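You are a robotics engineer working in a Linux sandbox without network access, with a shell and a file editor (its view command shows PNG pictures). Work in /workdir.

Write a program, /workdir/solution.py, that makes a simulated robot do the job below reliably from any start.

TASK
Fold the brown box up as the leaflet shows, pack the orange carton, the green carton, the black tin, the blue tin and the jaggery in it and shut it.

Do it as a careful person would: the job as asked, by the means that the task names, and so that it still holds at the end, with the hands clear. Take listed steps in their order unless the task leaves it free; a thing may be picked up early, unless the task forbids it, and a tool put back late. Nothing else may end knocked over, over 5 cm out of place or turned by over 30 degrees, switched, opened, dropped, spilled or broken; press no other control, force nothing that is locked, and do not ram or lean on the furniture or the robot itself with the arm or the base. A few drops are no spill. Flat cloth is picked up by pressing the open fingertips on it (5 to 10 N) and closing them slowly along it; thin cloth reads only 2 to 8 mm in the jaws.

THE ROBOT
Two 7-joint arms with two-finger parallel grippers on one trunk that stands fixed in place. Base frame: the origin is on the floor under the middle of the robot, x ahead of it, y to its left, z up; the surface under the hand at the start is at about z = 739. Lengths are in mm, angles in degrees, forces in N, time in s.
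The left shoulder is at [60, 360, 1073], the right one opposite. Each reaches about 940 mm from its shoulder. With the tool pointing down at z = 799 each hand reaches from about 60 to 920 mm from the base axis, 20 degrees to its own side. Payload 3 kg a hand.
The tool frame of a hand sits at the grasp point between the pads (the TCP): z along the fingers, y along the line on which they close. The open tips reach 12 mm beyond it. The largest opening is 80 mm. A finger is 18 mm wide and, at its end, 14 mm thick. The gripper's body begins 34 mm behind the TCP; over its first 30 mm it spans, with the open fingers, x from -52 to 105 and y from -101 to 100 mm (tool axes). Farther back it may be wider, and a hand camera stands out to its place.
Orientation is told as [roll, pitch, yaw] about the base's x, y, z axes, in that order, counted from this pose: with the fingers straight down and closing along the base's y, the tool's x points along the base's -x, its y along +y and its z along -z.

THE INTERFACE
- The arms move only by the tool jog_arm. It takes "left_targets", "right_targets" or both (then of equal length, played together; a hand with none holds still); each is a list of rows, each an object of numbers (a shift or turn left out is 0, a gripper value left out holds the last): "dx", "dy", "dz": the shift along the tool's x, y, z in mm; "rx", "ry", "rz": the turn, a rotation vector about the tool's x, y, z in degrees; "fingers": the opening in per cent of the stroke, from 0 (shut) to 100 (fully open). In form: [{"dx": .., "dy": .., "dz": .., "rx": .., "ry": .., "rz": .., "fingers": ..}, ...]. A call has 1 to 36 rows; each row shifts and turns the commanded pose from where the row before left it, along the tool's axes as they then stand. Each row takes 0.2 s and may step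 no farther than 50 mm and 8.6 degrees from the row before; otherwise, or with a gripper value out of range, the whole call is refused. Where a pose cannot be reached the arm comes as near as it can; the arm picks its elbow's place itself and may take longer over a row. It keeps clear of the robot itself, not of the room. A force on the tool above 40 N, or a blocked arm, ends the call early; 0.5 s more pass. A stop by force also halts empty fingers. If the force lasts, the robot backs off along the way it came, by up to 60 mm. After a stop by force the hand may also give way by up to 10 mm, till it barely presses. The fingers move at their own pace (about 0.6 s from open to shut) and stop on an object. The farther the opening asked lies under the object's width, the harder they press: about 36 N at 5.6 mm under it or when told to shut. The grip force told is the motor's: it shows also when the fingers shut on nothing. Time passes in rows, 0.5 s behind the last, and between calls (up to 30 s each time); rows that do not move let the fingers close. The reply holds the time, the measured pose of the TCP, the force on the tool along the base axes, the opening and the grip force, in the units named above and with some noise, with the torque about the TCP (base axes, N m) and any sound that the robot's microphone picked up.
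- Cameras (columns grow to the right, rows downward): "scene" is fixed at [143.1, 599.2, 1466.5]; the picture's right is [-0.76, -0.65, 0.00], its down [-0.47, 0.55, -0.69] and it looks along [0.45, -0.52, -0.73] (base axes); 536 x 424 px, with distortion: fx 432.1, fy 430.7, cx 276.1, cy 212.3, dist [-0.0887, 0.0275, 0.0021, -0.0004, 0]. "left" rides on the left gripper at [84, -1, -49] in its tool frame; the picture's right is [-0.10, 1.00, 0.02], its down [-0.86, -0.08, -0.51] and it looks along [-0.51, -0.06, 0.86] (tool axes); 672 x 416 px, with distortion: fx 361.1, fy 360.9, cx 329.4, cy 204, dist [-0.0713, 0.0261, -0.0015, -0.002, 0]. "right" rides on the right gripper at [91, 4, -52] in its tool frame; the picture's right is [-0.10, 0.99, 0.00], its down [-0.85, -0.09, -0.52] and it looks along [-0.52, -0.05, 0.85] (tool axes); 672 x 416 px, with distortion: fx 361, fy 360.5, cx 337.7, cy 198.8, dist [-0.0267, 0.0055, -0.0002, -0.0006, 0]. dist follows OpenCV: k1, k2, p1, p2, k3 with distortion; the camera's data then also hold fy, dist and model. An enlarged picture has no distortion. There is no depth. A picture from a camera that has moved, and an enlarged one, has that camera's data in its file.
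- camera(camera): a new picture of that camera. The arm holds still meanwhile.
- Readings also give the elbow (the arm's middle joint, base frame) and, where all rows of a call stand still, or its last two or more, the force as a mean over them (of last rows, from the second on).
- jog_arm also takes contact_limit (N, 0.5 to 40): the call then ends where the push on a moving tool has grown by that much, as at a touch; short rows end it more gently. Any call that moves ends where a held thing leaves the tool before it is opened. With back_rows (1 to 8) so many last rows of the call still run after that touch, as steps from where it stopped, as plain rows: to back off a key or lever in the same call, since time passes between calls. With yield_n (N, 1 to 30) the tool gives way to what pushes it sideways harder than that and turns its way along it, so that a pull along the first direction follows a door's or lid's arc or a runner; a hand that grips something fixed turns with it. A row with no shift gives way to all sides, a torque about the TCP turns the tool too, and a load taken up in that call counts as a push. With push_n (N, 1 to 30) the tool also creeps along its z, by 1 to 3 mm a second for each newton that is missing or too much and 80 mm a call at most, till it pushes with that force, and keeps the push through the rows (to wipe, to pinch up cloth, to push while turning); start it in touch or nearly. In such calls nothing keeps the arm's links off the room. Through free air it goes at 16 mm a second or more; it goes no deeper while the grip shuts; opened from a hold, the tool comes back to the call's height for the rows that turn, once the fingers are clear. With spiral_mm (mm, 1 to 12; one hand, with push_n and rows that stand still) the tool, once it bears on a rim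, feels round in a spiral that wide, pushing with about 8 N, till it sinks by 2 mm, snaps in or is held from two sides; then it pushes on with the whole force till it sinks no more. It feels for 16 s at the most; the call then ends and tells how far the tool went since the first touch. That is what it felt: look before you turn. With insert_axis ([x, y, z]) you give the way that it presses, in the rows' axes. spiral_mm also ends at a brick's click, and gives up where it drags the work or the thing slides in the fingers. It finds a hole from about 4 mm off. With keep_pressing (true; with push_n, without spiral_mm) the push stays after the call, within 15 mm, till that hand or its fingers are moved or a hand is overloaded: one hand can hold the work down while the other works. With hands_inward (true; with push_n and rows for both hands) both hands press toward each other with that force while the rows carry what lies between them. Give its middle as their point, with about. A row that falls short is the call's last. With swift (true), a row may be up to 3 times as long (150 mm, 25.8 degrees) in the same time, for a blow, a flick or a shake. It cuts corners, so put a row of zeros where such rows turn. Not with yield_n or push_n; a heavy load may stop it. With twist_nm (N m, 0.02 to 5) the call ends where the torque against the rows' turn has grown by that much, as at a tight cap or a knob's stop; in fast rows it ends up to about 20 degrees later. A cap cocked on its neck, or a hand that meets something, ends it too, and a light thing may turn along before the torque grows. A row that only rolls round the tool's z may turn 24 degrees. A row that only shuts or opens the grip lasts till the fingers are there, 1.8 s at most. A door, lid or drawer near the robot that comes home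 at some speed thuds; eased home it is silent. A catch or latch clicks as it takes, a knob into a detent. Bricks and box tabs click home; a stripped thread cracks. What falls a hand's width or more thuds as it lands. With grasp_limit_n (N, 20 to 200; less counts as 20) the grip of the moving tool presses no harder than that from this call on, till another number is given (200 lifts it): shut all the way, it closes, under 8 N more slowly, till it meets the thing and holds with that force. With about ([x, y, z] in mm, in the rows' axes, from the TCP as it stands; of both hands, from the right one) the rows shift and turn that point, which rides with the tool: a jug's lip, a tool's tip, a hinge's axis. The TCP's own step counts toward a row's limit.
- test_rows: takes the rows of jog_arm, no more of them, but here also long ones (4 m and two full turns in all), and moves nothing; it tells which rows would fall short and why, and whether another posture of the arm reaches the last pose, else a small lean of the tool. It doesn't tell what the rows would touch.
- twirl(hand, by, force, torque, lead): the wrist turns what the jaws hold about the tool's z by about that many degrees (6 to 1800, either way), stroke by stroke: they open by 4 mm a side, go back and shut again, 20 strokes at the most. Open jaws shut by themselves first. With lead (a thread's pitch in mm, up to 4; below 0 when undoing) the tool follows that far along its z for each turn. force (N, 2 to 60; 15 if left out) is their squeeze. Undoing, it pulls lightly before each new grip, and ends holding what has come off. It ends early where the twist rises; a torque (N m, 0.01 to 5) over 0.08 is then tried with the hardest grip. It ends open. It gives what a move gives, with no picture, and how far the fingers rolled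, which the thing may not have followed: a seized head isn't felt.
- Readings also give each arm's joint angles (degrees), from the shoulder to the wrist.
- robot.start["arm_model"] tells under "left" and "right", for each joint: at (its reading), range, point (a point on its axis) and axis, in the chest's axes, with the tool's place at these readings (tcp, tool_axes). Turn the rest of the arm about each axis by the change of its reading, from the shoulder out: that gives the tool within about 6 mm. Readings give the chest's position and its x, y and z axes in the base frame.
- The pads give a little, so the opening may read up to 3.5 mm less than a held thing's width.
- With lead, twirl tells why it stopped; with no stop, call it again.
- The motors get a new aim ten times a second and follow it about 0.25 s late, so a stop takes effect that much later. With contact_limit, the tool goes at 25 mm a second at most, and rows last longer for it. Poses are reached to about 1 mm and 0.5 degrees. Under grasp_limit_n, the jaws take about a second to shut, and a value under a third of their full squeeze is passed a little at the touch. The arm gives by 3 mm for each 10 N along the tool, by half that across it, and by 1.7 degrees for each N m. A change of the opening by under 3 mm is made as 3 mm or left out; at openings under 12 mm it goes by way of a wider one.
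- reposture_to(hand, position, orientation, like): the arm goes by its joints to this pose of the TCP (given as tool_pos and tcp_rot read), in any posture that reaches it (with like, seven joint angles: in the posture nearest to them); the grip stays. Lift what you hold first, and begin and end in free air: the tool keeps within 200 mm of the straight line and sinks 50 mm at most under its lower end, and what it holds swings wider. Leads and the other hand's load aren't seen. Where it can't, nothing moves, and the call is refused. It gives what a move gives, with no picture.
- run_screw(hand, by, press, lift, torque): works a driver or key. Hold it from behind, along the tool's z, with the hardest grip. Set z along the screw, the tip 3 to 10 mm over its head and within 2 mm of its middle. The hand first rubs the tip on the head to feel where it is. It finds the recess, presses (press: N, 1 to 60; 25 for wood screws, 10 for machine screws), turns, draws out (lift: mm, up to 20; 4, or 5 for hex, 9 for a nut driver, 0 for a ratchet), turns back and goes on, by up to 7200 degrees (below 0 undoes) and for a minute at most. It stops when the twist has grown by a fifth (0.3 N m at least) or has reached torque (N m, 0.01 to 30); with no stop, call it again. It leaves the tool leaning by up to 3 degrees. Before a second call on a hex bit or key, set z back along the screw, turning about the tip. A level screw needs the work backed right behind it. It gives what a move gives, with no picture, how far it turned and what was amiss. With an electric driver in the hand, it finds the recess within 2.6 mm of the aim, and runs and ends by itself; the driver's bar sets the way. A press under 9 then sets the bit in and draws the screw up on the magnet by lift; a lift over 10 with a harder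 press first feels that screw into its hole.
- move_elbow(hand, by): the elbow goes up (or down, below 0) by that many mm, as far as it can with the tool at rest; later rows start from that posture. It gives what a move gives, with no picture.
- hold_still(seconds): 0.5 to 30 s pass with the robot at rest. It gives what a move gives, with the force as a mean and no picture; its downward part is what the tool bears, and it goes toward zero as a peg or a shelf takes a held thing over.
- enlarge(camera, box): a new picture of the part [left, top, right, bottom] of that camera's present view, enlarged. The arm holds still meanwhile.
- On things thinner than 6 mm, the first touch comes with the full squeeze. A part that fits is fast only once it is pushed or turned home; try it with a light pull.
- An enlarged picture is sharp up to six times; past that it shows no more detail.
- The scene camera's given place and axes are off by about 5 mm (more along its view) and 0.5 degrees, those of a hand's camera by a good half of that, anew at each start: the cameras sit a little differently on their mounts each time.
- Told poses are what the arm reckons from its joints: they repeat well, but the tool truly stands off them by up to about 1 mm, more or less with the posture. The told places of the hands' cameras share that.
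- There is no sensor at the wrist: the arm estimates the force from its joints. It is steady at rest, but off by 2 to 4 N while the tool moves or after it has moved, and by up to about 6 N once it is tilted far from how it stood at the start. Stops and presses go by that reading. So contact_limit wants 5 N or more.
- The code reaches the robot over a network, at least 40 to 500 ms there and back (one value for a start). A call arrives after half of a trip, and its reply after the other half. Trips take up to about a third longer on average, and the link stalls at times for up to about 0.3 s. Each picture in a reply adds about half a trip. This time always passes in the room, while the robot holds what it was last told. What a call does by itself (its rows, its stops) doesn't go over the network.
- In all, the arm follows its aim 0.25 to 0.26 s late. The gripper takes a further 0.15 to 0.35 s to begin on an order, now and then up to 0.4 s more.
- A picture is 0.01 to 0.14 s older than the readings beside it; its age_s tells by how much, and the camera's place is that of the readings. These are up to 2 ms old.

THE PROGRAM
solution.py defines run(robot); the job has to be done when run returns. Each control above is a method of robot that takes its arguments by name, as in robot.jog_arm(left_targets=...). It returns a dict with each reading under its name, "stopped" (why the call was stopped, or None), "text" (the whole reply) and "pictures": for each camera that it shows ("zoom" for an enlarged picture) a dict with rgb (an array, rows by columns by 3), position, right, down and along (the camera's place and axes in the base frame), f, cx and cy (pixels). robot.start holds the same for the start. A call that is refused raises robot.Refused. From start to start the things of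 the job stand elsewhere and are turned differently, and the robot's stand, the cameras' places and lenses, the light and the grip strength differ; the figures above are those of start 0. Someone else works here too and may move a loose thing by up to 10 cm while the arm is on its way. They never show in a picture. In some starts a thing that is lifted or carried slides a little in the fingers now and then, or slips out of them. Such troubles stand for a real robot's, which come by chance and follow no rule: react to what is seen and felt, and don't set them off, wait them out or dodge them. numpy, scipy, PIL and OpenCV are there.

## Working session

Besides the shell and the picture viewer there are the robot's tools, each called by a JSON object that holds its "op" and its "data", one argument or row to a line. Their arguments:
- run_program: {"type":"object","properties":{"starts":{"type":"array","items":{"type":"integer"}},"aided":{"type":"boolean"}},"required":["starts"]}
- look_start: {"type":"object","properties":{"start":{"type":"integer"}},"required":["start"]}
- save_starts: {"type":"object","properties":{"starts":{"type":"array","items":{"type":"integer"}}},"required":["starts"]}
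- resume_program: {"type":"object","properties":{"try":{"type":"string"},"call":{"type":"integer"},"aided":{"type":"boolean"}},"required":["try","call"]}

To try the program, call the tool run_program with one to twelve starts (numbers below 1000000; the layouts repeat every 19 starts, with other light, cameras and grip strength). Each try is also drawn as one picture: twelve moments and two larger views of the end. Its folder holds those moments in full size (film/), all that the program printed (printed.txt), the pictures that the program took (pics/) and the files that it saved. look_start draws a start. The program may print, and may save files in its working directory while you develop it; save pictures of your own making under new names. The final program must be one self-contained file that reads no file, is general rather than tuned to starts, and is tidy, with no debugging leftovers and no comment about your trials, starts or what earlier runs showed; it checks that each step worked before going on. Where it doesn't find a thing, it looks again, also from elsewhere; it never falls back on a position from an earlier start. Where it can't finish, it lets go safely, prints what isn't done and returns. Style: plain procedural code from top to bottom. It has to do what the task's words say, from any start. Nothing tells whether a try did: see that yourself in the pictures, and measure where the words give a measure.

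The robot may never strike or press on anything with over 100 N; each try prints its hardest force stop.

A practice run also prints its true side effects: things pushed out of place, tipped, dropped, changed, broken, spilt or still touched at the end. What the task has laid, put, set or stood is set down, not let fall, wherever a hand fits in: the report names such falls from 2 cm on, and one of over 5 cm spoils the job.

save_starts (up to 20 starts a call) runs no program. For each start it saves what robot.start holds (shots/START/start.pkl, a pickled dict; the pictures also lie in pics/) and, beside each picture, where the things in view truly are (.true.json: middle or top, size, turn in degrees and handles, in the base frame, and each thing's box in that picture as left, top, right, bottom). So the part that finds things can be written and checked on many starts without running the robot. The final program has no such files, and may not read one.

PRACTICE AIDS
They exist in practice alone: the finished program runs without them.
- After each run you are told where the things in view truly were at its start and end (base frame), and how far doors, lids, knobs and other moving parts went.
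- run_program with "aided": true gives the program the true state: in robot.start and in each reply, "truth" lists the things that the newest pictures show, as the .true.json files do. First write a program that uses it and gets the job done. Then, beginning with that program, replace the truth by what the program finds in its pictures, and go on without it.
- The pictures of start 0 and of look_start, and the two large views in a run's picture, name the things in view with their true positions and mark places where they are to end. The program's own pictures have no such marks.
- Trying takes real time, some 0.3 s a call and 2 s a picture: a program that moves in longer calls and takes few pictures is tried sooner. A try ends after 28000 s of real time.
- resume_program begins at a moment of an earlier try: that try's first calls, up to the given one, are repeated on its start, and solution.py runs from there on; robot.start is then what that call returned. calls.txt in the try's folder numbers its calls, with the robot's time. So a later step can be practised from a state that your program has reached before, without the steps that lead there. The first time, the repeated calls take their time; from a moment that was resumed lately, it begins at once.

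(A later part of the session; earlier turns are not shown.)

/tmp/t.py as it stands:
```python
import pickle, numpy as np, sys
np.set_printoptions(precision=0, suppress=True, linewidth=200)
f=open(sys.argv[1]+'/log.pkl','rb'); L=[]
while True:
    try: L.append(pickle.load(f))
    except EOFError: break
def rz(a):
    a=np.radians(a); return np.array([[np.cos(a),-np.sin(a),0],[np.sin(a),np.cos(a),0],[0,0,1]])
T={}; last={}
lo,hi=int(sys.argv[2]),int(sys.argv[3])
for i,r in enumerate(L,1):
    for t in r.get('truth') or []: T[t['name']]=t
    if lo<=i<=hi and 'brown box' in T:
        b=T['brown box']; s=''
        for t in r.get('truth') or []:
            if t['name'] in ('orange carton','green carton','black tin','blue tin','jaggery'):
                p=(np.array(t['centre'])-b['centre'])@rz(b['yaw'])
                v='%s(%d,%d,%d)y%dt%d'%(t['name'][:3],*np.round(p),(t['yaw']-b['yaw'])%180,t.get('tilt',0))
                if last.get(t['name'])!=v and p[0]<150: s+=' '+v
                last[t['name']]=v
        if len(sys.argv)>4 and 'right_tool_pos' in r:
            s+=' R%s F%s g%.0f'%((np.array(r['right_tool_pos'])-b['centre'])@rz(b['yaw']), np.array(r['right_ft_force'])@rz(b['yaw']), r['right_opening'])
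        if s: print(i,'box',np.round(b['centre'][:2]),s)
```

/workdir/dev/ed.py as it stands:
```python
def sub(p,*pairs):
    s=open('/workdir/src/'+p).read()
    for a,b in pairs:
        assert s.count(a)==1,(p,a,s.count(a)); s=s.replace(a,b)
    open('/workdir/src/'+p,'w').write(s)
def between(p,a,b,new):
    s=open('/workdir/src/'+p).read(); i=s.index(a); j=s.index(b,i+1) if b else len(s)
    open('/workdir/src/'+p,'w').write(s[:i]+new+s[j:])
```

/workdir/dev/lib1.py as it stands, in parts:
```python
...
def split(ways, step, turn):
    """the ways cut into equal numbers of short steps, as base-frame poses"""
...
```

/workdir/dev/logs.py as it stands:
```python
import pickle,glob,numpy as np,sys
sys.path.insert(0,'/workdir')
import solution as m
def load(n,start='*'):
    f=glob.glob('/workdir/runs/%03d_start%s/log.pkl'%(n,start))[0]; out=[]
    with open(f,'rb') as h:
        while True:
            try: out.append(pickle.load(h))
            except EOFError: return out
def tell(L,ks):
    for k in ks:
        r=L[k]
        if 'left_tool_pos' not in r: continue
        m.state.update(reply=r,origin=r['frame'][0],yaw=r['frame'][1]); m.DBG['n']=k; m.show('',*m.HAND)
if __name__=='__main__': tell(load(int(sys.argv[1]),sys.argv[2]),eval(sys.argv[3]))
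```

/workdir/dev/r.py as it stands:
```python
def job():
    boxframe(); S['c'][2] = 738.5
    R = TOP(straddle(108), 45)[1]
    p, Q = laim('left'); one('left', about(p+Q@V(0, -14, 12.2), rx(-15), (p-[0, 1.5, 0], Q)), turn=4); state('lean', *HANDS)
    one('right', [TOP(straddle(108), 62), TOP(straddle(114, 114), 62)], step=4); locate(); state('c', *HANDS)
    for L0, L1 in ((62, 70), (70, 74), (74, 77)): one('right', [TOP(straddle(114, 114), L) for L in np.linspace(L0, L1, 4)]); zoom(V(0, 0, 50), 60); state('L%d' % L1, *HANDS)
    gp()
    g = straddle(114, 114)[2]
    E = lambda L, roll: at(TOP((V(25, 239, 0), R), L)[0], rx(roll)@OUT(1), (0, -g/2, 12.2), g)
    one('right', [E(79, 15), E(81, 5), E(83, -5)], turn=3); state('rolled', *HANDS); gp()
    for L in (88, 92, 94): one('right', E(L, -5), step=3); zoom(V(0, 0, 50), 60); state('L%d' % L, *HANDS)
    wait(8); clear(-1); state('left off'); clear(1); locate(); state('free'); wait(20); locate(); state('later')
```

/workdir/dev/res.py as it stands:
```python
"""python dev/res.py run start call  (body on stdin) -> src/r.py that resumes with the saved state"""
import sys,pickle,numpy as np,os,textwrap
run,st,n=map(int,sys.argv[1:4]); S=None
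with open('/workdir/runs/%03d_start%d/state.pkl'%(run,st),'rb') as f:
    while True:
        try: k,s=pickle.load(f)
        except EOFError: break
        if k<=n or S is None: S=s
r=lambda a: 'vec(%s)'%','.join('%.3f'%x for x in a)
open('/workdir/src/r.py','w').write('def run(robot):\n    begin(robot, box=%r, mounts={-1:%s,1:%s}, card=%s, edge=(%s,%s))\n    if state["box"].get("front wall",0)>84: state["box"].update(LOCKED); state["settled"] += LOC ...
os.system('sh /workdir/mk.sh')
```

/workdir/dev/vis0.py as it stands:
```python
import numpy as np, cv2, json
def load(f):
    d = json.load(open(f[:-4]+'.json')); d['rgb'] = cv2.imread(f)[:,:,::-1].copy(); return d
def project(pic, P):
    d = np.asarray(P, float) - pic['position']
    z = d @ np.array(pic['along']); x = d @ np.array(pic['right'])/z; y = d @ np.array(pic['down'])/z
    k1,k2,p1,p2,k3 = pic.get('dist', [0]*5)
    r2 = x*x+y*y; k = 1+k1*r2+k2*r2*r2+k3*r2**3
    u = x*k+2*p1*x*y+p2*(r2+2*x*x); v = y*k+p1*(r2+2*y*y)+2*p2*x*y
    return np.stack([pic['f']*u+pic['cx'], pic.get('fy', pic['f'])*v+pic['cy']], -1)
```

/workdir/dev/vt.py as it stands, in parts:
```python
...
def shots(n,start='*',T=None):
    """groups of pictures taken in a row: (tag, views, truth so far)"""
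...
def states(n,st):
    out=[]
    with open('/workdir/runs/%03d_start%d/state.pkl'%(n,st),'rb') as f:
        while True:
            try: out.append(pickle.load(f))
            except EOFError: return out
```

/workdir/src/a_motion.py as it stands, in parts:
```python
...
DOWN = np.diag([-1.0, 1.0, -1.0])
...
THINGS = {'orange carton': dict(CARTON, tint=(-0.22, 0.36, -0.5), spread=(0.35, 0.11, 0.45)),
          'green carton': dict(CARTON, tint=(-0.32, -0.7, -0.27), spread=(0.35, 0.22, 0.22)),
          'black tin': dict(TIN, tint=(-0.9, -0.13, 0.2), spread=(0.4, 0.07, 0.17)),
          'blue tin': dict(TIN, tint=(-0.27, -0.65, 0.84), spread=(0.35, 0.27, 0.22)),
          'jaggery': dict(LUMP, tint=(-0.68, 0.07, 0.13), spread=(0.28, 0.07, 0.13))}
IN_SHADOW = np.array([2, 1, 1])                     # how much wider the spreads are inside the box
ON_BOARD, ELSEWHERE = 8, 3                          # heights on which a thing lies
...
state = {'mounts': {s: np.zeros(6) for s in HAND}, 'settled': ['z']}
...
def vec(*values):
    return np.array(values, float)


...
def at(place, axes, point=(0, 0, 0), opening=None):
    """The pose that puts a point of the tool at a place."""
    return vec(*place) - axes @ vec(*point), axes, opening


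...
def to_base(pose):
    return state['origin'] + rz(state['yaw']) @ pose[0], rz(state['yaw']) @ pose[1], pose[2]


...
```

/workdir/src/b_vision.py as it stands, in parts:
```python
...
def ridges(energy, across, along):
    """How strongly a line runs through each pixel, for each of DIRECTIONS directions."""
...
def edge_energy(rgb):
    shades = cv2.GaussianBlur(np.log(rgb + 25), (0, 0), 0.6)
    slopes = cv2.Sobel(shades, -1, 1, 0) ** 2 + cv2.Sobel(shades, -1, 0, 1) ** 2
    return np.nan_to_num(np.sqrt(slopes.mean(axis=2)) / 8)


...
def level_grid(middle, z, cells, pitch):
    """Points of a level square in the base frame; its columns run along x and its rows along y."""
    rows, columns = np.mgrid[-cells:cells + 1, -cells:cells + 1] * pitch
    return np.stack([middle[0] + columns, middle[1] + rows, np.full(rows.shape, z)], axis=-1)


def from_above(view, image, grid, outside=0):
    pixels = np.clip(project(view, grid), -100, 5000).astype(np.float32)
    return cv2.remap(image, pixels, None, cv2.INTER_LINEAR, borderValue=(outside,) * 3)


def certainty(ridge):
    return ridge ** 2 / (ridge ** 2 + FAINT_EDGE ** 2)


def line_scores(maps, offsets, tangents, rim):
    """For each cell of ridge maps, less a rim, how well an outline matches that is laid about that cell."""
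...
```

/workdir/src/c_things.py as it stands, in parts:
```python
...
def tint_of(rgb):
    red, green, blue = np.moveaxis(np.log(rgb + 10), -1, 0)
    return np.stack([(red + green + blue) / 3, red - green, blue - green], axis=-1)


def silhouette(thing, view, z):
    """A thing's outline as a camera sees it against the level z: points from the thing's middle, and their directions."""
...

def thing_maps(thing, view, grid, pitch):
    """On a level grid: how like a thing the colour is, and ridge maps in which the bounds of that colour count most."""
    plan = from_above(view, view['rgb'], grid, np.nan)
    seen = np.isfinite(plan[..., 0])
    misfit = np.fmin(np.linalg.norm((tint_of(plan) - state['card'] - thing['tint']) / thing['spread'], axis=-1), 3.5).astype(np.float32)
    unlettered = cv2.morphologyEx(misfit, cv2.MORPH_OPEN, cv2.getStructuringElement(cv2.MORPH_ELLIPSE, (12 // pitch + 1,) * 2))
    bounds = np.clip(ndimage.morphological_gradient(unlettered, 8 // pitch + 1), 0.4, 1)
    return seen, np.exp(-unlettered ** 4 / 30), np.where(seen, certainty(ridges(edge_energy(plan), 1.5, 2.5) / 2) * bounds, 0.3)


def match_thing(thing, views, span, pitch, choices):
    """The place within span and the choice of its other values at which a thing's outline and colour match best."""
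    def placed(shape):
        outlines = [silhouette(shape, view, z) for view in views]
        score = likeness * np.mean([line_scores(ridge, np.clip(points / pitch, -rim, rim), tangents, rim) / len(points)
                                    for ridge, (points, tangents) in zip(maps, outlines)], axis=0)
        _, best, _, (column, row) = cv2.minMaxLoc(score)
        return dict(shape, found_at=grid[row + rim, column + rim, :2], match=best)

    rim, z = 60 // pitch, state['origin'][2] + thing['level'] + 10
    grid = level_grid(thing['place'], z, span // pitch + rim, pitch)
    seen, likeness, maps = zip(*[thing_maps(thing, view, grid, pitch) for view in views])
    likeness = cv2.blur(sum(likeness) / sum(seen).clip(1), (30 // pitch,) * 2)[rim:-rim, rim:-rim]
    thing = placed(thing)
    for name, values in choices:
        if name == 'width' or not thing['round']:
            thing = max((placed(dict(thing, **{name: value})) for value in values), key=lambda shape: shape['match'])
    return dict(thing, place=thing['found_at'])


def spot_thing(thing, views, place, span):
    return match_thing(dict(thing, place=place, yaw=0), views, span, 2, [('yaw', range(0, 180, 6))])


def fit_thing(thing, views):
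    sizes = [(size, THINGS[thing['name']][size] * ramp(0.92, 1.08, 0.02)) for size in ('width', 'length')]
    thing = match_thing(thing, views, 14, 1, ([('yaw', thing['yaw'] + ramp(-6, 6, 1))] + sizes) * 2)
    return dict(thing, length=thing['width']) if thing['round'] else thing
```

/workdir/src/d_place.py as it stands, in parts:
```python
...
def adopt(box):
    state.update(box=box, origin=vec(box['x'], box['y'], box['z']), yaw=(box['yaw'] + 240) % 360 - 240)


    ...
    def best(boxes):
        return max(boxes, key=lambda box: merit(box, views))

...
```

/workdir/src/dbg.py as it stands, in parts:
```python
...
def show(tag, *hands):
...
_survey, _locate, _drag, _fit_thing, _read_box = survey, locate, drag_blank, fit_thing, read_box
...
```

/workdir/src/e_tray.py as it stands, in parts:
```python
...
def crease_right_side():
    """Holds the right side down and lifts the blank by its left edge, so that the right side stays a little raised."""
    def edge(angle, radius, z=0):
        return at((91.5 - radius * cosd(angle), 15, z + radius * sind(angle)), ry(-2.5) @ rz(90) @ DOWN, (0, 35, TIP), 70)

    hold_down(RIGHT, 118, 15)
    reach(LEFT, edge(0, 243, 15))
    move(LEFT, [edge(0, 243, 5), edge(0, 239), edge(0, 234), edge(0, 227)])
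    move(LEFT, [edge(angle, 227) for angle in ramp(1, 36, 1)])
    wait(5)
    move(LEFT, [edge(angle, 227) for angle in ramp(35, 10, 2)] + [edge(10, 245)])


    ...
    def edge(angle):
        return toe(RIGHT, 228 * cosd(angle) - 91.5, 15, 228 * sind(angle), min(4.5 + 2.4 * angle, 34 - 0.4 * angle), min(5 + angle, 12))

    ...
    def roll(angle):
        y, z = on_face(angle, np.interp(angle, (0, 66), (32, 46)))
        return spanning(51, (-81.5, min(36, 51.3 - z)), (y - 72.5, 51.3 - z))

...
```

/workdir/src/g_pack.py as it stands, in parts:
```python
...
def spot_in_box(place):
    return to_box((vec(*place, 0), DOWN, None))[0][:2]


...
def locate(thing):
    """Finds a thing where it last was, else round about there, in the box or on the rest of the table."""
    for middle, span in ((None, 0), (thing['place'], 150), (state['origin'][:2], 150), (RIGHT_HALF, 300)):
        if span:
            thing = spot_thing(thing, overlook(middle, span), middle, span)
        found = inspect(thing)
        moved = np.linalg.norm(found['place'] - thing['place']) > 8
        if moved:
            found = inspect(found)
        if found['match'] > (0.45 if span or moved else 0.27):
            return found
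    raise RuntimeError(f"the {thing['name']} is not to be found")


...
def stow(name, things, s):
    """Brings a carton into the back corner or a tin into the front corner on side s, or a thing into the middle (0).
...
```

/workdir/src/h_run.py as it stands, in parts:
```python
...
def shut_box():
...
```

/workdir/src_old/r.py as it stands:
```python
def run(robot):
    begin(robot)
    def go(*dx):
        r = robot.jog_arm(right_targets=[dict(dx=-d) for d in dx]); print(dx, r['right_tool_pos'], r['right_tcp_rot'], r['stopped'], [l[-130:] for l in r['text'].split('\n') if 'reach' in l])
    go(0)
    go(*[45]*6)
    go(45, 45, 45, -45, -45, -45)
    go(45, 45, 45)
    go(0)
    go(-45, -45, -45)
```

```bash
cd /workdir && cat > dev/inbox.py <<'E'
import sys; sys.path.insert(0,'/workdir/dev')
from vt import *
from multiprocessing import Pool
def one(a):
    n,st=a; S=states(n,st); m.state.update(S[-1][1]); out=[]
    for k,V,T in shots(n,st):
        if len(V)!=1 or V[0]['hand']!=1 or 'brown box' not in T: continue
        s=[s for kk,s in S if kk<=k]
        if not s: continue
        m.adopt(s[-1]['box']); v=V[0]; eye=np.array(v['position'])
        if not 200<eye[2]-m.state['origin'][2]<240: continue
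        tcp=eye+np.array([v['right'],v['down'],v['along']]).T@(np.array([[-.1,.99,0],[-.85,-.09,-.52],[-.52,-.05,.85]])@[-91,-4,52])
        for name in m.THINGS:
            if name not in T: continue
            c=np.array(T[name]['centre'])
            if np.abs(m.spot_in_box(c[:2])).max()<85 and np.linalg.norm(c[:2]-tcp[:2])<27:
                row=[name]
                for sh in (1,2):
                    t=dict(m.THINGS[name],name=name,level=3,spread=np.array([sh,1,1])*m.THINGS[name]['spread'])
                    f=m._fit_thing(m.spot_thing(t,V,c[:2]+3,60),V); row+=[f['match'],np.linalg.norm(f['place']-c[:2])]
                out.append(row)
    return out
if __name__=='__main__':
    R=sum(Pool(2).map(one,[(84,s) for s in (13,64,58,59,60)]+[(86,s) for s in (81,63,65,68,69,71,72,73,75)]+[(93,s) for s in (100,83,89,82,76,77,78,79)]),[])
    for name in m.THINGS:
        A=np.array([r[1:] for r in R if r[0]==name]); print(name,len(A),np.percentile(A,(0,10,50,90,100),axis=0).T.round(2).tolist())
E
OMP_NUM_THREADS=1 timeout 560 python dev/inbox.py
```

```text
orange carton 41 [[0.71, 0.73, 0.86, 0.92, 0.93], [0.0, 1.0, 1.41, 2.83, 3.16], [0.72, 0.76, 0.86, 0.92, 0.94], [0.0, 1.0, 1.41, 2.83, 3.16]]
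green carton 38 [[0.61, 0.7, 0.79, 0.86, 0.89], [0.0, 1.0, 1.71, 3.16, 5.1], [0.62, 0.71, 0.8, 0.87, 0.89], [0.0, 1.0, 1.71, 3.16, 5.1]]
black tin 40 [[0.48, 0.55, 0.67, 0.78, 0.87], [0.0, 1.0, 2.0, 3.16, 5.39], [0.48, 0.58, 0.68, 0.82, 0.9], [0.0, 1.0, 2.0, 3.16, 5.39]]
blue tin 38 [[0.53, 0.55, 0.63, 0.77, 0.82], [0.0, 0.0, 1.0, 2.41, 3.16], [0.56, 0.58, 0.65, 0.79, 0.84], [0.0, 0.0, 1.0, 2.88, 3.16]]
jaggery 23 [[0.33, 0.34, 0.77, 0.83, 0.88], [0.0, 0.0, 1.0, 2.0, 2.83], [0.35, 0.36, 0.74, 0.82, 0.84], [0.0, 0.0, 1.0, 2.0, 2.83]]
```

```bash
cd /workdir && cat > /tmp/j.py <<'E'
import sys; sys.path.insert(0,'/workdir/dev')
from vt import *
ims=[]
for n,st,kk in ((84,64,434),(93,89,510)):
    S=states(n,st); m.state.update(S[-1][1]); m.adopt([s for k,s in S if k<=kk][-1]['box'])
    k,V,T=min(shots(n,st),key=lambda g:abs(g[0]-kk)); c=np.array(T['jaggery']['centre'])
    t=dict(m.THINGS['jaggery'],name='jaggery',level=3)
    g=m.level_grid(c,m.state['origin'][2]+13,60,1); seen,like,maps=m.thing_maps(t,V[0],g,1); plan=m.from_above(V[0],V[0]['rgb'],g,np.nan)
    print(k,T['jaggery']['size'],np.round((m.tint_of(plan)-m.state['card'])[50:70,50:70].mean((0,1)),2).tolist(),like[45:75,45:75].mean())
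    ims.append(np.hstack([np.nan_to_num(plan)[...,::-1]*1.5,np.dstack([like]*3)*255,np.dstack([maps.max(0)]*3)*255]))
cv2.imwrite('/tmp/m.png',cv2.resize(np.vstack(ims).clip(0,255).astype(np.uint8),None,fx=2,fy=2))
E
python /tmp/j.py
```

```text
434 [55.0, 53.0, 21.0] [-1.0199999809265137, 0.05999999865889549, 0.12999999523162842] 0.92150813
510 [52.0, 50.0, 22.0] [-0.5299999713897705, 0.05999999865889549, 0.20000000298023224] 0.9930601
```

View /tmp/m.png

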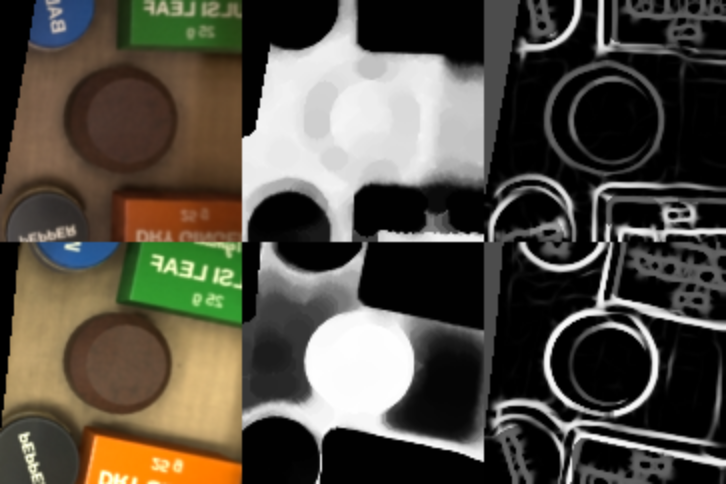

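```bash
cd /workdir && python - <<'E'
s=open('dev/inbox.py').read()
a=s.index("        for name in m.THINGS:"); b=s.index("    return out")
s=s[:a]+'''        for name in m.THINGS:
            if name not in T: continue
            c=np.array(T[name]['centre']); inb=np.abs(m.spot_in_box(tcp[:2])).max()<85
            if inb and m.spot_in_box(c[:2])[0]>200 or not inb and name in ('jaggery','black tin') and np.abs(c[:2]-tcp[:2]).max()>110:
                t=dict(m.THINGS[name],name=name,level=3,spread=np.array([2,1,1])*m.THINGS[name]['spread'])
                f=m._fit_thing(m.spot_thing(t,V,tcp[:2],60),V); out.append([name,inb,f['match']])
'''+s[b:]
s=s[:s.index("        A=np")]+'''        for inb in (1,0):
            A=np.array([r[2] for r in R if r[0]==name and r[1]==inb]); print(name,inb,len(A),np.sort(A)[-8:].round(2).tolist())
'''
open('dev/absent.py','w').write(s)
E
OMP_NUM_THREADS=1 timeout 570 python dev/absent.py
```

```text
orange carton 1 94 [0.04, 0.04, 0.04, 0.07, 0.07, 0.07, 0.15, 0.16]
orange carton 0 0 []
green carton 1 121 [0.01, 0.01, 0.01, 0.01, 0.01, 0.01, 0.01, 0.01]
green carton 0 0 []
black tin 1 12 [0.14, 0.15, 0.17, 0.17, 0.18, 0.18, 0.18, 0.2]
black tin 0 94 [0.22, 0.23, 0.24, 0.25, 0.25, 0.25, 0.26, 0.27]
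blue tin 1 40 [0.01, 0.02, 0.02, 0.03, 0.03, 0.03, 0.03, 0.07]
blue tin 0 0 []
jaggery 1 181 [0.29, 0.29, 0.29, 0.29, 0.31, 0.31, 0.32, 0.34]
jaggery 0 61 [0.22, 0.22, 0.23, 0.25, 0.26, 0.26, 0.27, 0.3]
```

```bash
cd /workdir && python - <<'E'
s=open('dev/inbox.py').read()
a=s.index("        for name in m.THINGS:"); b=s.index("    return out")
s=s[:a]+'''        for name in m.THINGS:
            if name not in T: continue
            c=np.array(T[name]['centre']); inb=np.abs(m.spot_in_box(tcp[:2])).max()<85
            here=np.linalg.norm(c[:2]-tcp[:2])<27
            if here or name in ('jaggery','black tin') and (inb and m.spot_in_box(c[:2])[0]>200 or not inb and np.abs(c[:2]-tcp[:2]).max()>110):
                t=dict(m.THINGS[name],name=name,level=3 if inb else 8,spread=np.array([2 if inb or not here else 1,1,1])*m.THINGS[name]['spread'])
                f=m._fit_thing(m.spot_thing(t,V,tcp[:2],60),V)
                z=m.state['origin'][2]+t['level']+10; g=m.level_grid(f['place'],z,60,1); plan=m.from_above(v,v['rgb'],g,np.nan)
                seen,like,_=m.thing_maps(f,v,g,1); R=np.where(seen,m.certainty(m.ridges(m.edge_energy(plan),1.5,2.5)/2),.3)
                P,tg=m.silhouette(f,v,z); sc=m.line_scores(R,P,tg,60)[0,0]/len(P)*like[45:75,45:75].mean()
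                out.append([name,(inb,here),f['match'],sc])
'''+s[b:]
s=s[:s.index("        A=np")]+'''        for inb in ((1,1),(0,1),(1,0),(0,0)):
            A=np.array([r[2:] for r in R if r[0]==name and r[1]==inb],float)
            if len(A): A=np.sort(A,0); print(name,inb,len(A),(A[:5] if inb[1] else A[-5:]).T.round(2).tolist())
'''
open('dev/absent.py','w').write(s)
E
OMP_NUM_THREADS=1 timeout 575 python dev/absent.py
```

```text
orange carton (1, 1) 41 [[0.72, 0.72, 0.72, 0.74, 0.76], [0.68, 0.72, 0.72, 0.72, 0.72]]
orange carton (0, 1) 19 [[0.71, 0.73, 0.74, 0.75, 0.78], [0.66, 0.68, 0.72, 0.73, 0.77]]
green carton (1, 1) 38 [[0.61, 0.65, 0.7, 0.71, 0.71], [0.62, 0.64, 0.69, 0.7, 0.7]]
green carton (0, 1) 23 [[0.52, 0.56, 0.67, 0.68, 0.7], [0.54, 0.56, 0.62, 0.67, 0.68]]
black tin (1, 1) 40 [[0.5, 0.54, 0.57, 0.58, 0.58], [0.51, 0.55, 0.57, 0.57, 0.58]]
black tin (0, 1) 20 [[0.61, 0.67, 0.68, 0.69, 0.69], [0.6, 0.66, 0.67, 0.68, 0.68]]
black tin (1, 0) 12 [[0.17, 0.18, 0.18, 0.18, 0.2], [0.2, 0.23, 0.23, 0.24, 0.26]]
black tin (0, 0) 94 [[0.24, 0.25, 0.25, 0.26, 0.27], [0.26, 0.27, 0.29, 0.32, 0.36]]
blue tin (1, 1) 38 [[0.56, 0.57, 0.58, 0.59, 0.59], [0.52, 0.53, 0.57, 0.58, 0.59]]
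blue tin (0, 1) 22 [[0.62, 0.64, 0.65, 0.65, 0.66], [0.62, 0.62, 0.62, 0.63, 0.64]]
jaggery (1, 1) 23 [[0.35, 0.35, 0.36, 0.37, 0.55], [0.75, 0.75, 0.78, 0.78, 0.79]]
jaggery (0, 1) 23 [[0.79, 0.79, 0.88, 0.89, 0.89], [0.78, 0.79, 0.88, 0.92, 0.93]]
jaggery (1, 0) 181 [[0.29, 0.31, 0.31, 0.32, 0.34], [0.36, 0.36, 0.36, 0.38, 0.38]]
jaggery (0, 0) 61 [[0.25, 0.25, 0.27, 0.27, 0.28], [0.27, 0.28, 0.28, 0.29, 0.29]]
```

```bash
cd /workdir/dev; python - <<'E'
from ed import *
sub('c_things.py',
('''def thing_maps(thing, view, grid, pitch):
    """On a level grid: how like a thing the colour is, and ridge maps in which the bounds of that colour count most."""''',
'''def thing_maps(thing, view, grid, pitch, weight):
    """On a level grid: how like a thing the colour is, and ridge maps. An edge that does not bound that colour counts by weight."""'''),
("8 // pitch + 1), 0.4, 1)","8 // pitch + 1), weight, 1)"),
("def match_thing(thing, views, span, pitch, choices):","def match_thing(thing, views, span, pitch, choices=(), weight=0.4):"),
("thing_maps(thing, view, grid, pitch) for","thing_maps(thing, view, grid, pitch, weight) for"),
('''def fit_thing(thing, views):
''','''def fit_thing(thing, views):
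    """A thing's exact place, turn and size. In its match all edges count alike, since shadowed card may have its colour."""
'''),
('''    return dict(thing, length=thing['width']) if''','''    thing['match'] = match_thing(thing, views, 0, 1, weight=1)['match']
    return dict(thing, length=thing['width']) if'''))
sub('g_pack.py',("(0.45 if span or moved else 0.27)","(0.45 if span or moved else 0.33)"))
E
cd /workdir; python dev/res.py 93 89 491 <<'E'
base = lambda x, y: to_base(at((x, y, 0), DOWN))[0][:2]
things = {n: dict(THINGS[n], name=n, place=base(*p), level=ELSEWHERE, felt=44, yaw=state['yaw'] + 90, spread=IN_SHADOW * THINGS[n]['spread']) for n, p in {'black tin': (-57, -33), 'blue tin': (59, -33), 'orange carton': (-54, 30), 'green carton': (55, 33)}.items()}
things['jaggery'] = dict(THINGS['jaggery'], name='jaggery', place=vec(738, -74), level=ON_BOARD, yaw=0)
for n, s in zip(things, (-1, 1, -1, 1, 0)):
    stow(n, things, s)
shut_box(); show('end')
E
```

```text
(no output)
```

{"op": "resume_program", "data": {
  "try": "093_start89",
  "call": 491,
  "aided": true
}}

```text
start 89: the program ran to its end; ended at 1177 s after 111 calls; force stops 0; side effects: none; picture: runs/095_start89/film.png
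truly, at the start (base frame, mm): brown box middle [605.0, 253.0, 733.0], turned 56.0 degrees; orange carton middle [835.0, -233.0, 750.0], turned 84.0 degrees; brown box inside top [604.0, 254.0, 735.0], turned 56.0 degrees; green carton middle [713.0, -264.0, 750.0], turned 114.0 degrees; black tin middle [813.0, -123.0, 750.0], turned 73.0 degrees; blue tin middle [703.0, -188.0, 750.0], turned 149.0 degrees; jaggery middle [738.0, -74.0, 750.0], turned 44.0 degrees; brown box left back ear middle [454.0, 214.0, 733.0], turned to 0.0 degrees (shut 90.0, open 0.0); brown box left lid wing middle [375.0, 280.0, 733.0], turned to 0.0 degrees (shut 90.0, open 0.0); brown box back wall middle [519.0, 311.0, 733.0], turned to -0.0 degrees (shut 90.0, open 0.0); brown box left side middle [540.0, 156.0, 733.0], turned to 0.0 degrees (shut 90.0, open 0.0); brown box lid middle [437.0, 366.0, 733.0], turned to -0.0 degrees (shut 90.0, open 0.0); brown box lid flap middle [358.0, 419.0, 733.0], turned to -0.0 degrees (shut 90.0, open 0.0); brown box left front ear middle [627.0, 97.0, 733.0], turned to -0.0 degrees (shut 90.0, open 0.0); brown box right back ear middle [584.0, 407.0, 733.0], turned to 0.0 degrees (shut 90.0, open 0.0); brown box right lid wing middle [493.0, 456.0, 733.0], turned to 0.0 degrees (shut 90.0, open 0.0)
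truly, at the end (base frame, mm): brown box right lid wing middle [570.0, 101.0, 764.0], turned to 95.4 degrees (shut 90.0, open 0.0); brown box left lid wing middle [534.0, 268.0, 764.0], turned to 92.2 degrees (shut 90.0, open 0.0); brown box right side middle [568.0, 94.0, 758.0], turned to 90.6 degrees (shut 90.0, open 0.0); brown box left side middle [529.0, 273.0, 758.0], turned to 89.3 degrees (shut 90.0, open 0.0); brown box lid middle [555.0, 184.0, 783.0], turned to 92.8 degrees (shut 90.0, open 0.0); brown box back wall middle [627.0, 200.0, 758.0], turned to 87.5 degrees (shut 90.0, open 0.0); brown box wall top middle [474.0, 167.0, 784.0], turned to 83.3 degrees (shut 90.0, open 0.0); brown box lid flap middle [482.0, 169.0, 762.0], turned to 86.9 degrees (shut 90.0, open 0.0); brown box inner wall middle [478.0, 168.0, 759.0], turned to 95.8 degrees (shut 90.0, open 0.0); brown box front wall middle [471.0, 166.0, 758.0], turned to 89.5 degrees (shut 90.0, open 0.0); remedy board middle [754.0, -169.0, 736.0], turned -163.0 degrees
truly, parts that move: brown box left back ear turns from 90 (shut) to 0 (open) degrees: 0 at the start, 0 to 92.4 on the way, 89.7 at the end; brown box left lid wing turns from 90 (shut) to 0 (open) degrees: 0 at the start, 0 to 92.2 on the way, 92.2 at the end; brown box back wall turns from 90 (shut) to 0 (open) degrees: -0 at the start, -0 to 90.6 on the way, 87.5 at the end; brown box left side turns from 90 (shut) to 0 (open) degrees: 0 at the start, 0 to 89.3 on the way, 89.3 at the end; brown box lid turns from 90 (shut) to 0 (open) degrees: -0 at the start, -0.4 to 92.8 on the way, 92.8 at the end; brown box lid flap turns from 90 (shut) to 0 (open) degrees: -0 at the start, -0 to 112.9 on the way, 86.9 at the end;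 brown box left front ear turns from 90 (shut) to 0 (open) degrees: -0 at the start, -0 to 89.8 on the way, 89.8 at the end; brown box right back ear turns from 90 (shut) to 0 (open) degrees: 0 at the start, 0 to 94 on the way, 89.5 at the end
111 end: box(-0,1,1)y-0t0 RBE=90 RW=95 RS=91 LID=93 BW=88 WT=83 LBE=90 IW=96 FW=90 LS=89 LW=92 LFE=90 RFE=90 FL=87
```

```bash
cd /workdir && cat runs/095_start89/notes.txt | cut -c1-400;  python /tmp/t.py runs/095_start89 0 143
```

```text
 2 bla (-51,-35) m0.68 e-2,-1,-1
[w 0.83 0.43 0.28] 6 blu (65,-34) m0.71 e1,1,-3
[w 0.84 0.49 0.28]  11 STOP in row 9 (right hand): the force on the tool changed by as much as 
 15 blu (33,-34) m0.70 e2,1,-4;[w 0.84 0.49 0.29] 24 blu (54,-34) m0.77 e1,0,-4
[w 0.83 0.49 0.28] 28 ora (-55,30) m0.85 e1,1,-1
[w 0.82 0.42 0.28] 32 gre (56,33) m0.85 e1,-0,-0
[w 0.83 0.50 0.32] 36 jag (292,158) m0.90 e0,0,0;[w 0.83 0.51 0.31] 40 jag (292,158) m0.96 e0,0,2;  48 STOP in row 6 (right hand): the force on the tool changed by as much as 
 52 jag (2,-2) m0.86 e-2,0,2;[w 0.85 0.45 0.30]61 t1064 box 524,181,-78 m0.86 err -1,0,0,-0 BW=39 LID=-1
101 t1155 box 522,177,-78 m0.91 err -1,-1,0,0 RBE=97/90 LBE=81/90 BW=87 FL=87 LID=94
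111 t1176 box 548,183,-78 m0.92 err -0,-0,0,0 RBE=97/90 LBE=80/90 BW=87 FL=90/87 LID=94
1 box [525. 181.]  ora(-53,29,12)y90t0 gre(57,31,12)y90t0 bla(-51,-33,12)y151t0 blu(66,-36,12)y0t0
16 box [525. 181.]  bla(-51,-34,12)y151t0 blu(34,-37,12)y0t0
25 box [525. 181.]  bla(-51,-33,12)y151t0 blu(55,-36,12)y2t0
53 box [525. 181.]  bla(-51,-34,12)y151t0 jag(3,-1,13)y33t0
101 box [523. 178.]  ora(-52,28,12)y90t0 bla(-50,-35,12)y151t0 blu(55,-37,12)y2t0 jag(4,-2,13)y34t0
111 box [548. 183.]  blu(56,-41,12)y2t0 jag(3,-2,13)y34t0
```

```bash
cd /workdir && cat dev/logs.py | head -30; python dev/logs.py 93 82 "list(range(33,43))+list(range(62,72))"; sed -n 36,41p runs/093_start82/calls.txt; sed -n 64,69p runs/093_start82/calls.txt; grep -h "STOP" runs/08[46]*/printed.txt | head
```

```text
import pickle,glob,numpy as np,sys
sys.path.insert(0,'/workdir')
import solution as m
def load(n,start='*'):
    f=glob.glob('/workdir/runs/%03d_start%s/log.pkl'%(n,start))[0]; out=[]
    with open(f,'rb') as h:
        while True:
            try: out.append(pickle.load(h))
            except EOFError: return out
def tell(L,ks):
    for k in ks:
        r=L[k]
        if 'left_tool_pos' not in r: continue
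        m.state.update(reply=r,origin=r['frame'][0],yaw=r['frame'][1]); m.DBG['n']=k; m.show('',*m.HAND)
if __name__=='__main__': tell(load(int(sys.argv[1]),sys.argv[2]),eval(sys.argv[3]))
34 : l(-140.6,50.3,279.8)F(1,-1,-0)g79.4 r(112.0,14.7,110.2)F(-0,-1,-0)g74.9
35 : l(-140.3,50.4,279.7)F(1,-1,-0)g79.4 r(112.2,15.1,25.8)F(2,-2,0)g74.9
36 : l(-140.4,50.1,279.9)F(1,-1,-0)g79.4 r(112.7,15.6,16.9)F(1,-2,11)g74.9
37 : l(-117.4,15.2,110.4)F(2,-1,2)g69.5 r(112.7,15.6,16.9)F(1,-2,11)g74.9
38 : l(-118.2,14.9,28.5)F(2,0,0)g69.5 r(112.6,15.6,16.9)F(1,-2,11)g74.9
39 : l(-113.9,15.0,15.4)F(3,-1,1)g69.5 r(113.1,15.8,17.2)F(0,-1,-0)g74.9
41 : l(-113.9,15.0,15.4)F(3,-1,1)g69.5 r(112.8,15.7,17.2)F(-0,-1,-1)g80.2
42 : l(-114.0,15.1,15.4)F(2,-1,1)g69.5 r(141.3,15.8,123.4)F(1,-0,-2)g80.2
62 : l(-219.6,98.9,310.1)F(1,0,1)g79.4 r(112.4,15.8,109.4)F(0,-0,-0)g74.9
63 : l(-219.6,99.0,310.0)F(2,0,1)g79.4 r(112.2,14.9,26.0)F(1,-1,-1)g74.9
64 : l(-219.6,98.7,310.2)F(1,1,1)g79.4 r(112.6,15.6,16.9)F(3,-6,14)g74.9
65 : l(-116.9,14.2,110.1)F(-0,-1,2)g69.5 r(112.2,16.2,16.9)F(-1,-4,12)g74.9
66 : l(-117.1,14.9,28.9)F(2,-1,1)g69.5 r(112.2,16.2,16.9)F(0,-5,13)g74.9
67 : l(-106.1,15.8,14.9)F(-10,-1,4)g71.1 r(113.8,16.9,17.0)F(2,-1,11)g74.9
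68 : l(-61.5,15.8,148.2)F(-13,-0,6)g71.4 r(115.1,17.1,17.1)F(6,-1,12)g74.9
69 : l(-61.5,16.0,148.2)F(-13,-0,6)g71.4 r(115.1,17.1,17.1)F(6,-1,11)g74.9
70 : l(-115.5,14.8,56.8)F(3,-1,1)g69.5 r(115.2,17.2,17.0)F(5,-1,12)g74.9
71 : l(-115.6,15.2,56.5)F(2,-1,2)g69.5 r(112.7,15.0,130.0)F(1,-0,-0)g74.9
36 81.9 s jog_arm
37 84.4 s jog_arm
38 88.0 s jog_arm
39 90.1 s jog_arm
40 91.6 s jog_arm
41 92.0 s enlarge
64 135.0 s jog_arm
65 137.6 s jog_arm
66 141.1 s jog_arm
67 143.9 s jog_arm
68 145.6 s jog_arm
69 153.7 s jog_arm
  194 STOP in row 5 (left hand): the force on the tool passed its limit at 40 
  19 STOP in row 10 (left hand): the force on the tool passed its limit at 40
  484 STOP in row 8 (left hand): the force on the tool passed its limit at 53 
  511 STOP in row 8 (left hand): the force on the tool passed its limit at 49 
  538 STOP in row 8 (left hand): the force on the tool passed its limit at 40 
```

```bash
cd /workdir/dev; python - <<'E'
from ed import *
sub('e_tray.py',("edge(0, 234), edge(0, 227)])","edge(0, 234), edge(0, 227)], step=2)"))
E
cd ..; ls runs | head -40 | tr '\n' ' '; ls runs/00[1-3]*/pics/ | head -60 | tr '\n' ' '; ls shots | wc -l; python - <<'E'
import json,glob
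for s in (0,1,2,19,20,21):
    for f in glob.glob('shots/%d/**/*scene.true.json'%s,recursive=True):
        for t in json.load(open(f)):
            if 'leaflet' in t['name']: print(s,t)
E
```

```text
002_start0 003_start16 004_start16 005_start16 006_start16 007_start16 008_start16 009_start16 010_start16 011_start16 012_start16 013_start16 015_start16 016_start16 017_start2 018_start16 019_start16 020_start16 021_start16 022_start16 023_start16 024_start16 025_start16 026_start16 027_start16 028_start16 029_start16 030_start16 031_start16 032_start16 033_start16 034_start16 035_start16 036_start16 037_start16 038_start16 039_start16 040_start16 041_start16 042_start16 runs/002_start0/pics/: 000_left.json 000_left.png 000_right.json 000_right.png 000_scene.json 000_scene.png 001_zoom.json 001_zoom.png 002_zoom.json 002_zoom.png 003_zoom.json 003_zoom.png 004_zoom.json 004_zoom.png 005_zoom.json 005_zoom.png 006_zoom.json 006_zoom.png  runs/003_start16/pics/: 000_left.json 000_left.png 000_right.json 000_right.png 000_scene.json 000_scene.png 002_left.json 002_left.png 004_left.json 004_left.png 007_left.json 007_left.png 008_scene.json 008_scene.png 38Traceback (most recent call last):
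  File "<stdin>", line 5, in <module>
TypeError: string indices must be integers, not 'str'
```

```bash
cd /workdir; ls shots/1 shots/1/pics; python - <<'E'
import json,glob,cv2,numpy as np
ims=[]
for s in range(38):
    for f in glob.glob('shots/%d/**/*scene.true.json'%s,recursive=True):
        J=json.load(open(f)); L=[v for v in J.values() if isinstance(v,list)][0]
        for t in L:
            if isinstance(t,dict) and 'leaflet' in t['name']:
                if s==0: print(t)
                b=[v for k,v in t.items() if 'box' in k][0]; im=cv2.imread(f.replace('.true.json','.png'))
                c=im[max(0,int(b[1])):int(b[3]),max(0,int(b[0])):int(b[2])]; ims.append((s,cv2.resize(c,(300,330),interpolation=cv2.INTER_CUBIC)))
D=dict(ims); P=[s for s in range(19) if s in D and s+19 in D][:5]
cv2.imwrite('/tmp/m.png',np.vstack([np.hstack([D[s+k] for s in P]) for k in (0,19)])); print(P)
E
```

```text
shots/1:
pics
start.pkl

shots/1/pics:
000_left.json
000_left.png
000_left.true.json
000_right.json
000_right.png
000_right.true.json
000_scene.json
000_scene.png
000_scene.true.jsonTraceback (most recent call last):
  File "<stdin>", line 12, in <module>
    return _nx.concatenate(arrs, 1, dtype=dtype, casting=casting)
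           ~~~~~~~~~~~~~~~^^^^^^^^^^^^^^^^^^^^^^^^^^^^^^^^^^^^^^^
ValueError: need at least one array to concatenate
```

View /tmp/m.png

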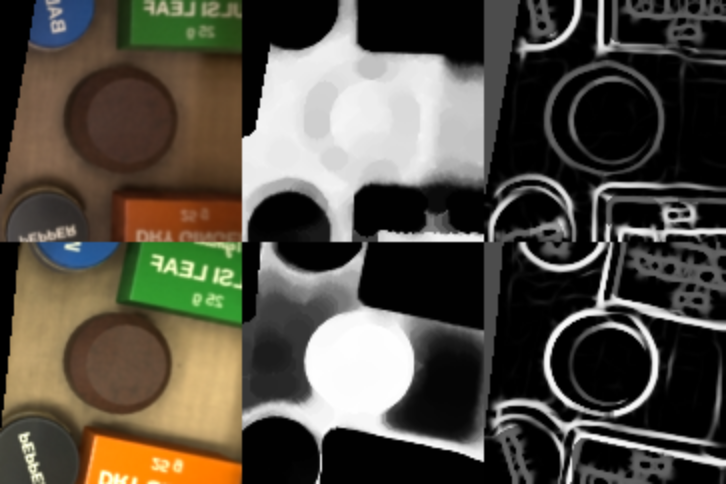

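View /workdir/runs/002_start0/pics/001_zoom.png

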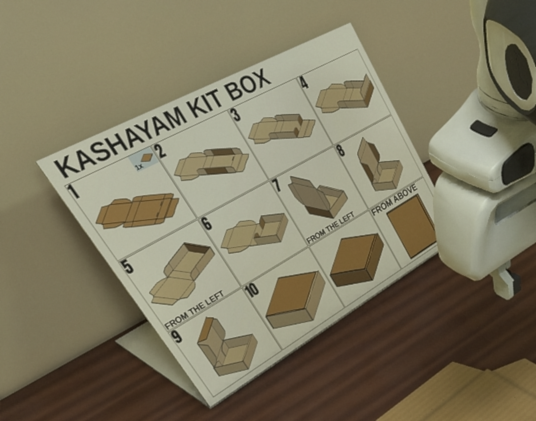

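```bash
cd /workdir; python - <<'E'
import glob,cv2,numpy as np
ref=cv2.imread('runs/002_start0/pics/001_zoom.png')
H0=cv2.getPerspectiveTransform(np.float32([(37,161),(351,23),(462,243),(211,407)]),np.float32([(0,0),(300,0),(300,230),(0,230)]))
T=cv2.warpPerspective(ref,H0,(300,230)); ims=[T]; g0=cv2.cvtColor(T,cv2.COLOR_BGR2GRAY).astype(np.float32); sc=[]
for s in range(1,38):
    im=cv2.imread('shots/%d/pics/000_scene.png'%s); g=cv2.cvtColor(im,cv2.COLOR_BGR2GRAY); best=None
    for ch in (g,im[...,0]):
      for th in range(70,220,8):
        for c in cv2.findContours((ch>th).astype(np.uint8),cv2.RETR_LIST,cv2.CHAIN_APPROX_SIMPLE)[0]:
            if 3500<cv2.contourArea(c)<30000:
                q=cv2.approxPolyDP(cv2.convexHull(c),8,True)[:,0].astype(np.float32)
                if len(q)==4:
                    for r in range(4):
                        H=cv2.getPerspectiveTransform(np.roll(q,r,0),np.float32([(0,0),(300,0),(300,230),(0,230)]))
                        w=cv2.warpPerspective(g,H,(300,230)).astype(np.float32); v=np.corrcoef(w[10:-10,10:-10].ravel(),cv2.GaussianBlur(g0,(0,0),2)[10:-10,10:-10].ravel())[0,1]
                        if best is None or v>best[0]: best=v,H
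    if best and best[0]>.55:
        w=cv2.warpPerspective(im,best[1],(300,230),flags=cv2.INTER_LANCZOS4); w=np.clip(w*(215/np.percentile(w,85,axis=(0,1))),0,255).astype(np.uint8); cv2.putText(w,str(s),(268,20),0,.6,(0,0,255),2); ims.append(w); sc.append(s)
print(sc); ims=(ims[:1]+ims[1:][::max(1,(len(ims)-1)//14)])[:15]; ims+=[T*0]*(15-len(ims))
cv2.imwrite('/tmp/m.png',np.vstack([np.hstack(ims[k:k+5]) for k in (0,5,10)]))
E
```

```text
[2, 3, 6, 13, 15, 16, 19, 21, 22, 23, 24, 27, 29, 31, 32, 35, 36, 37]
```

View /tmp/m.png

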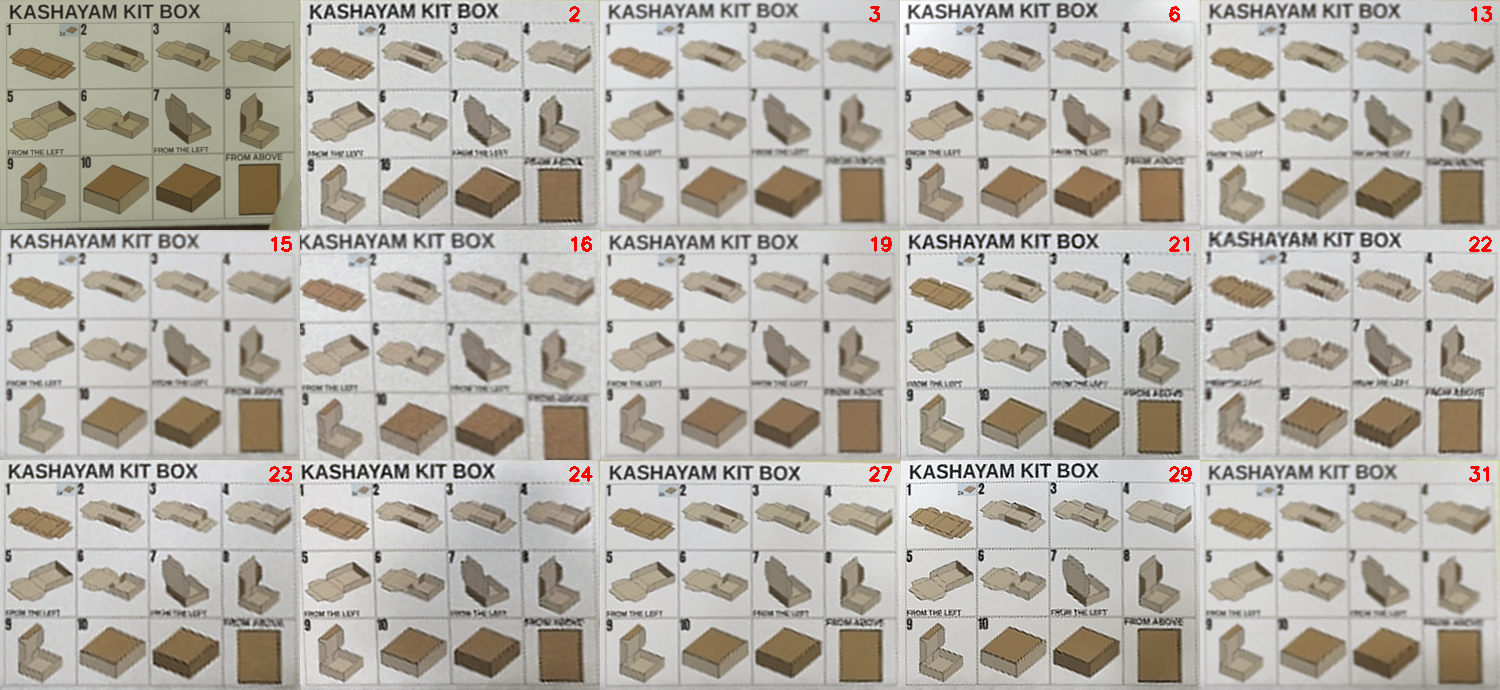

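```bash
cd /workdir; : > src/r.py; echo 'cd /workdir; cat src/[a-h]_*.py > solution.py' > final.sh; sh final.sh; cat > dev/lint.py <<'E'
import ast,re,builtins,symtable
s=open('/workdir/solution.py').read(); t=ast.parse(s)
names=[n.name for n in ast.walk(t) if isinstance(n,ast.FunctionDef)]+[n.id for b in t.body if isinstance(b,ast.Assign) for g in b.targets for n in ast.walk(g) if isinstance(n,ast.Name)]+[a.asname or a.name for b in t.body if isinstance(b,(ast.Import,ast.ImportFrom)) for a in b.names]
used={n.id for n in ast.walk(t) if isinstance(n,ast.Name) and isinstance(n.ctx,ast.Load)}
print('unused',[n for n in names if n not in used])
def walk(T):
    for x in T.get_symbols():
        if x.is_global() and x.is_referenced() and x.get_name() not in names and not hasattr(builtins,x.get_name()): print('undefined?',x.get_name(),T.get_name())
    for c in T.get_children(): walk(c)
walk(symtable.symtable(s,'s','exec'))
for f in t.body:
    if isinstance(f,ast.FunctionDef):
        st={n.id for n in ast.walk(f) if isinstance(n,ast.Name) and isinstance(n.ctx,ast.Store)}|{a.arg for a in ast.walk(f) if isinstance(a,ast.arg)}; ld={n.id for n in ast.walk(f) if isinstance(n,ast.Name) and isinstance(n.ctx,ast.Load)}
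        if st-ld-{'_'}: print(f.name,st-ld-{'_'})
print(len(s.split('\n')),'lines, longest',max(map(len,s.split('\n'))), 'blank runs',len(re.findall(r'\n{4,}',s)))
E
python dev/lint.py
```

```text
unused ['run']
undefined? s top
1440 lines, longest 146 blank runs 0
```

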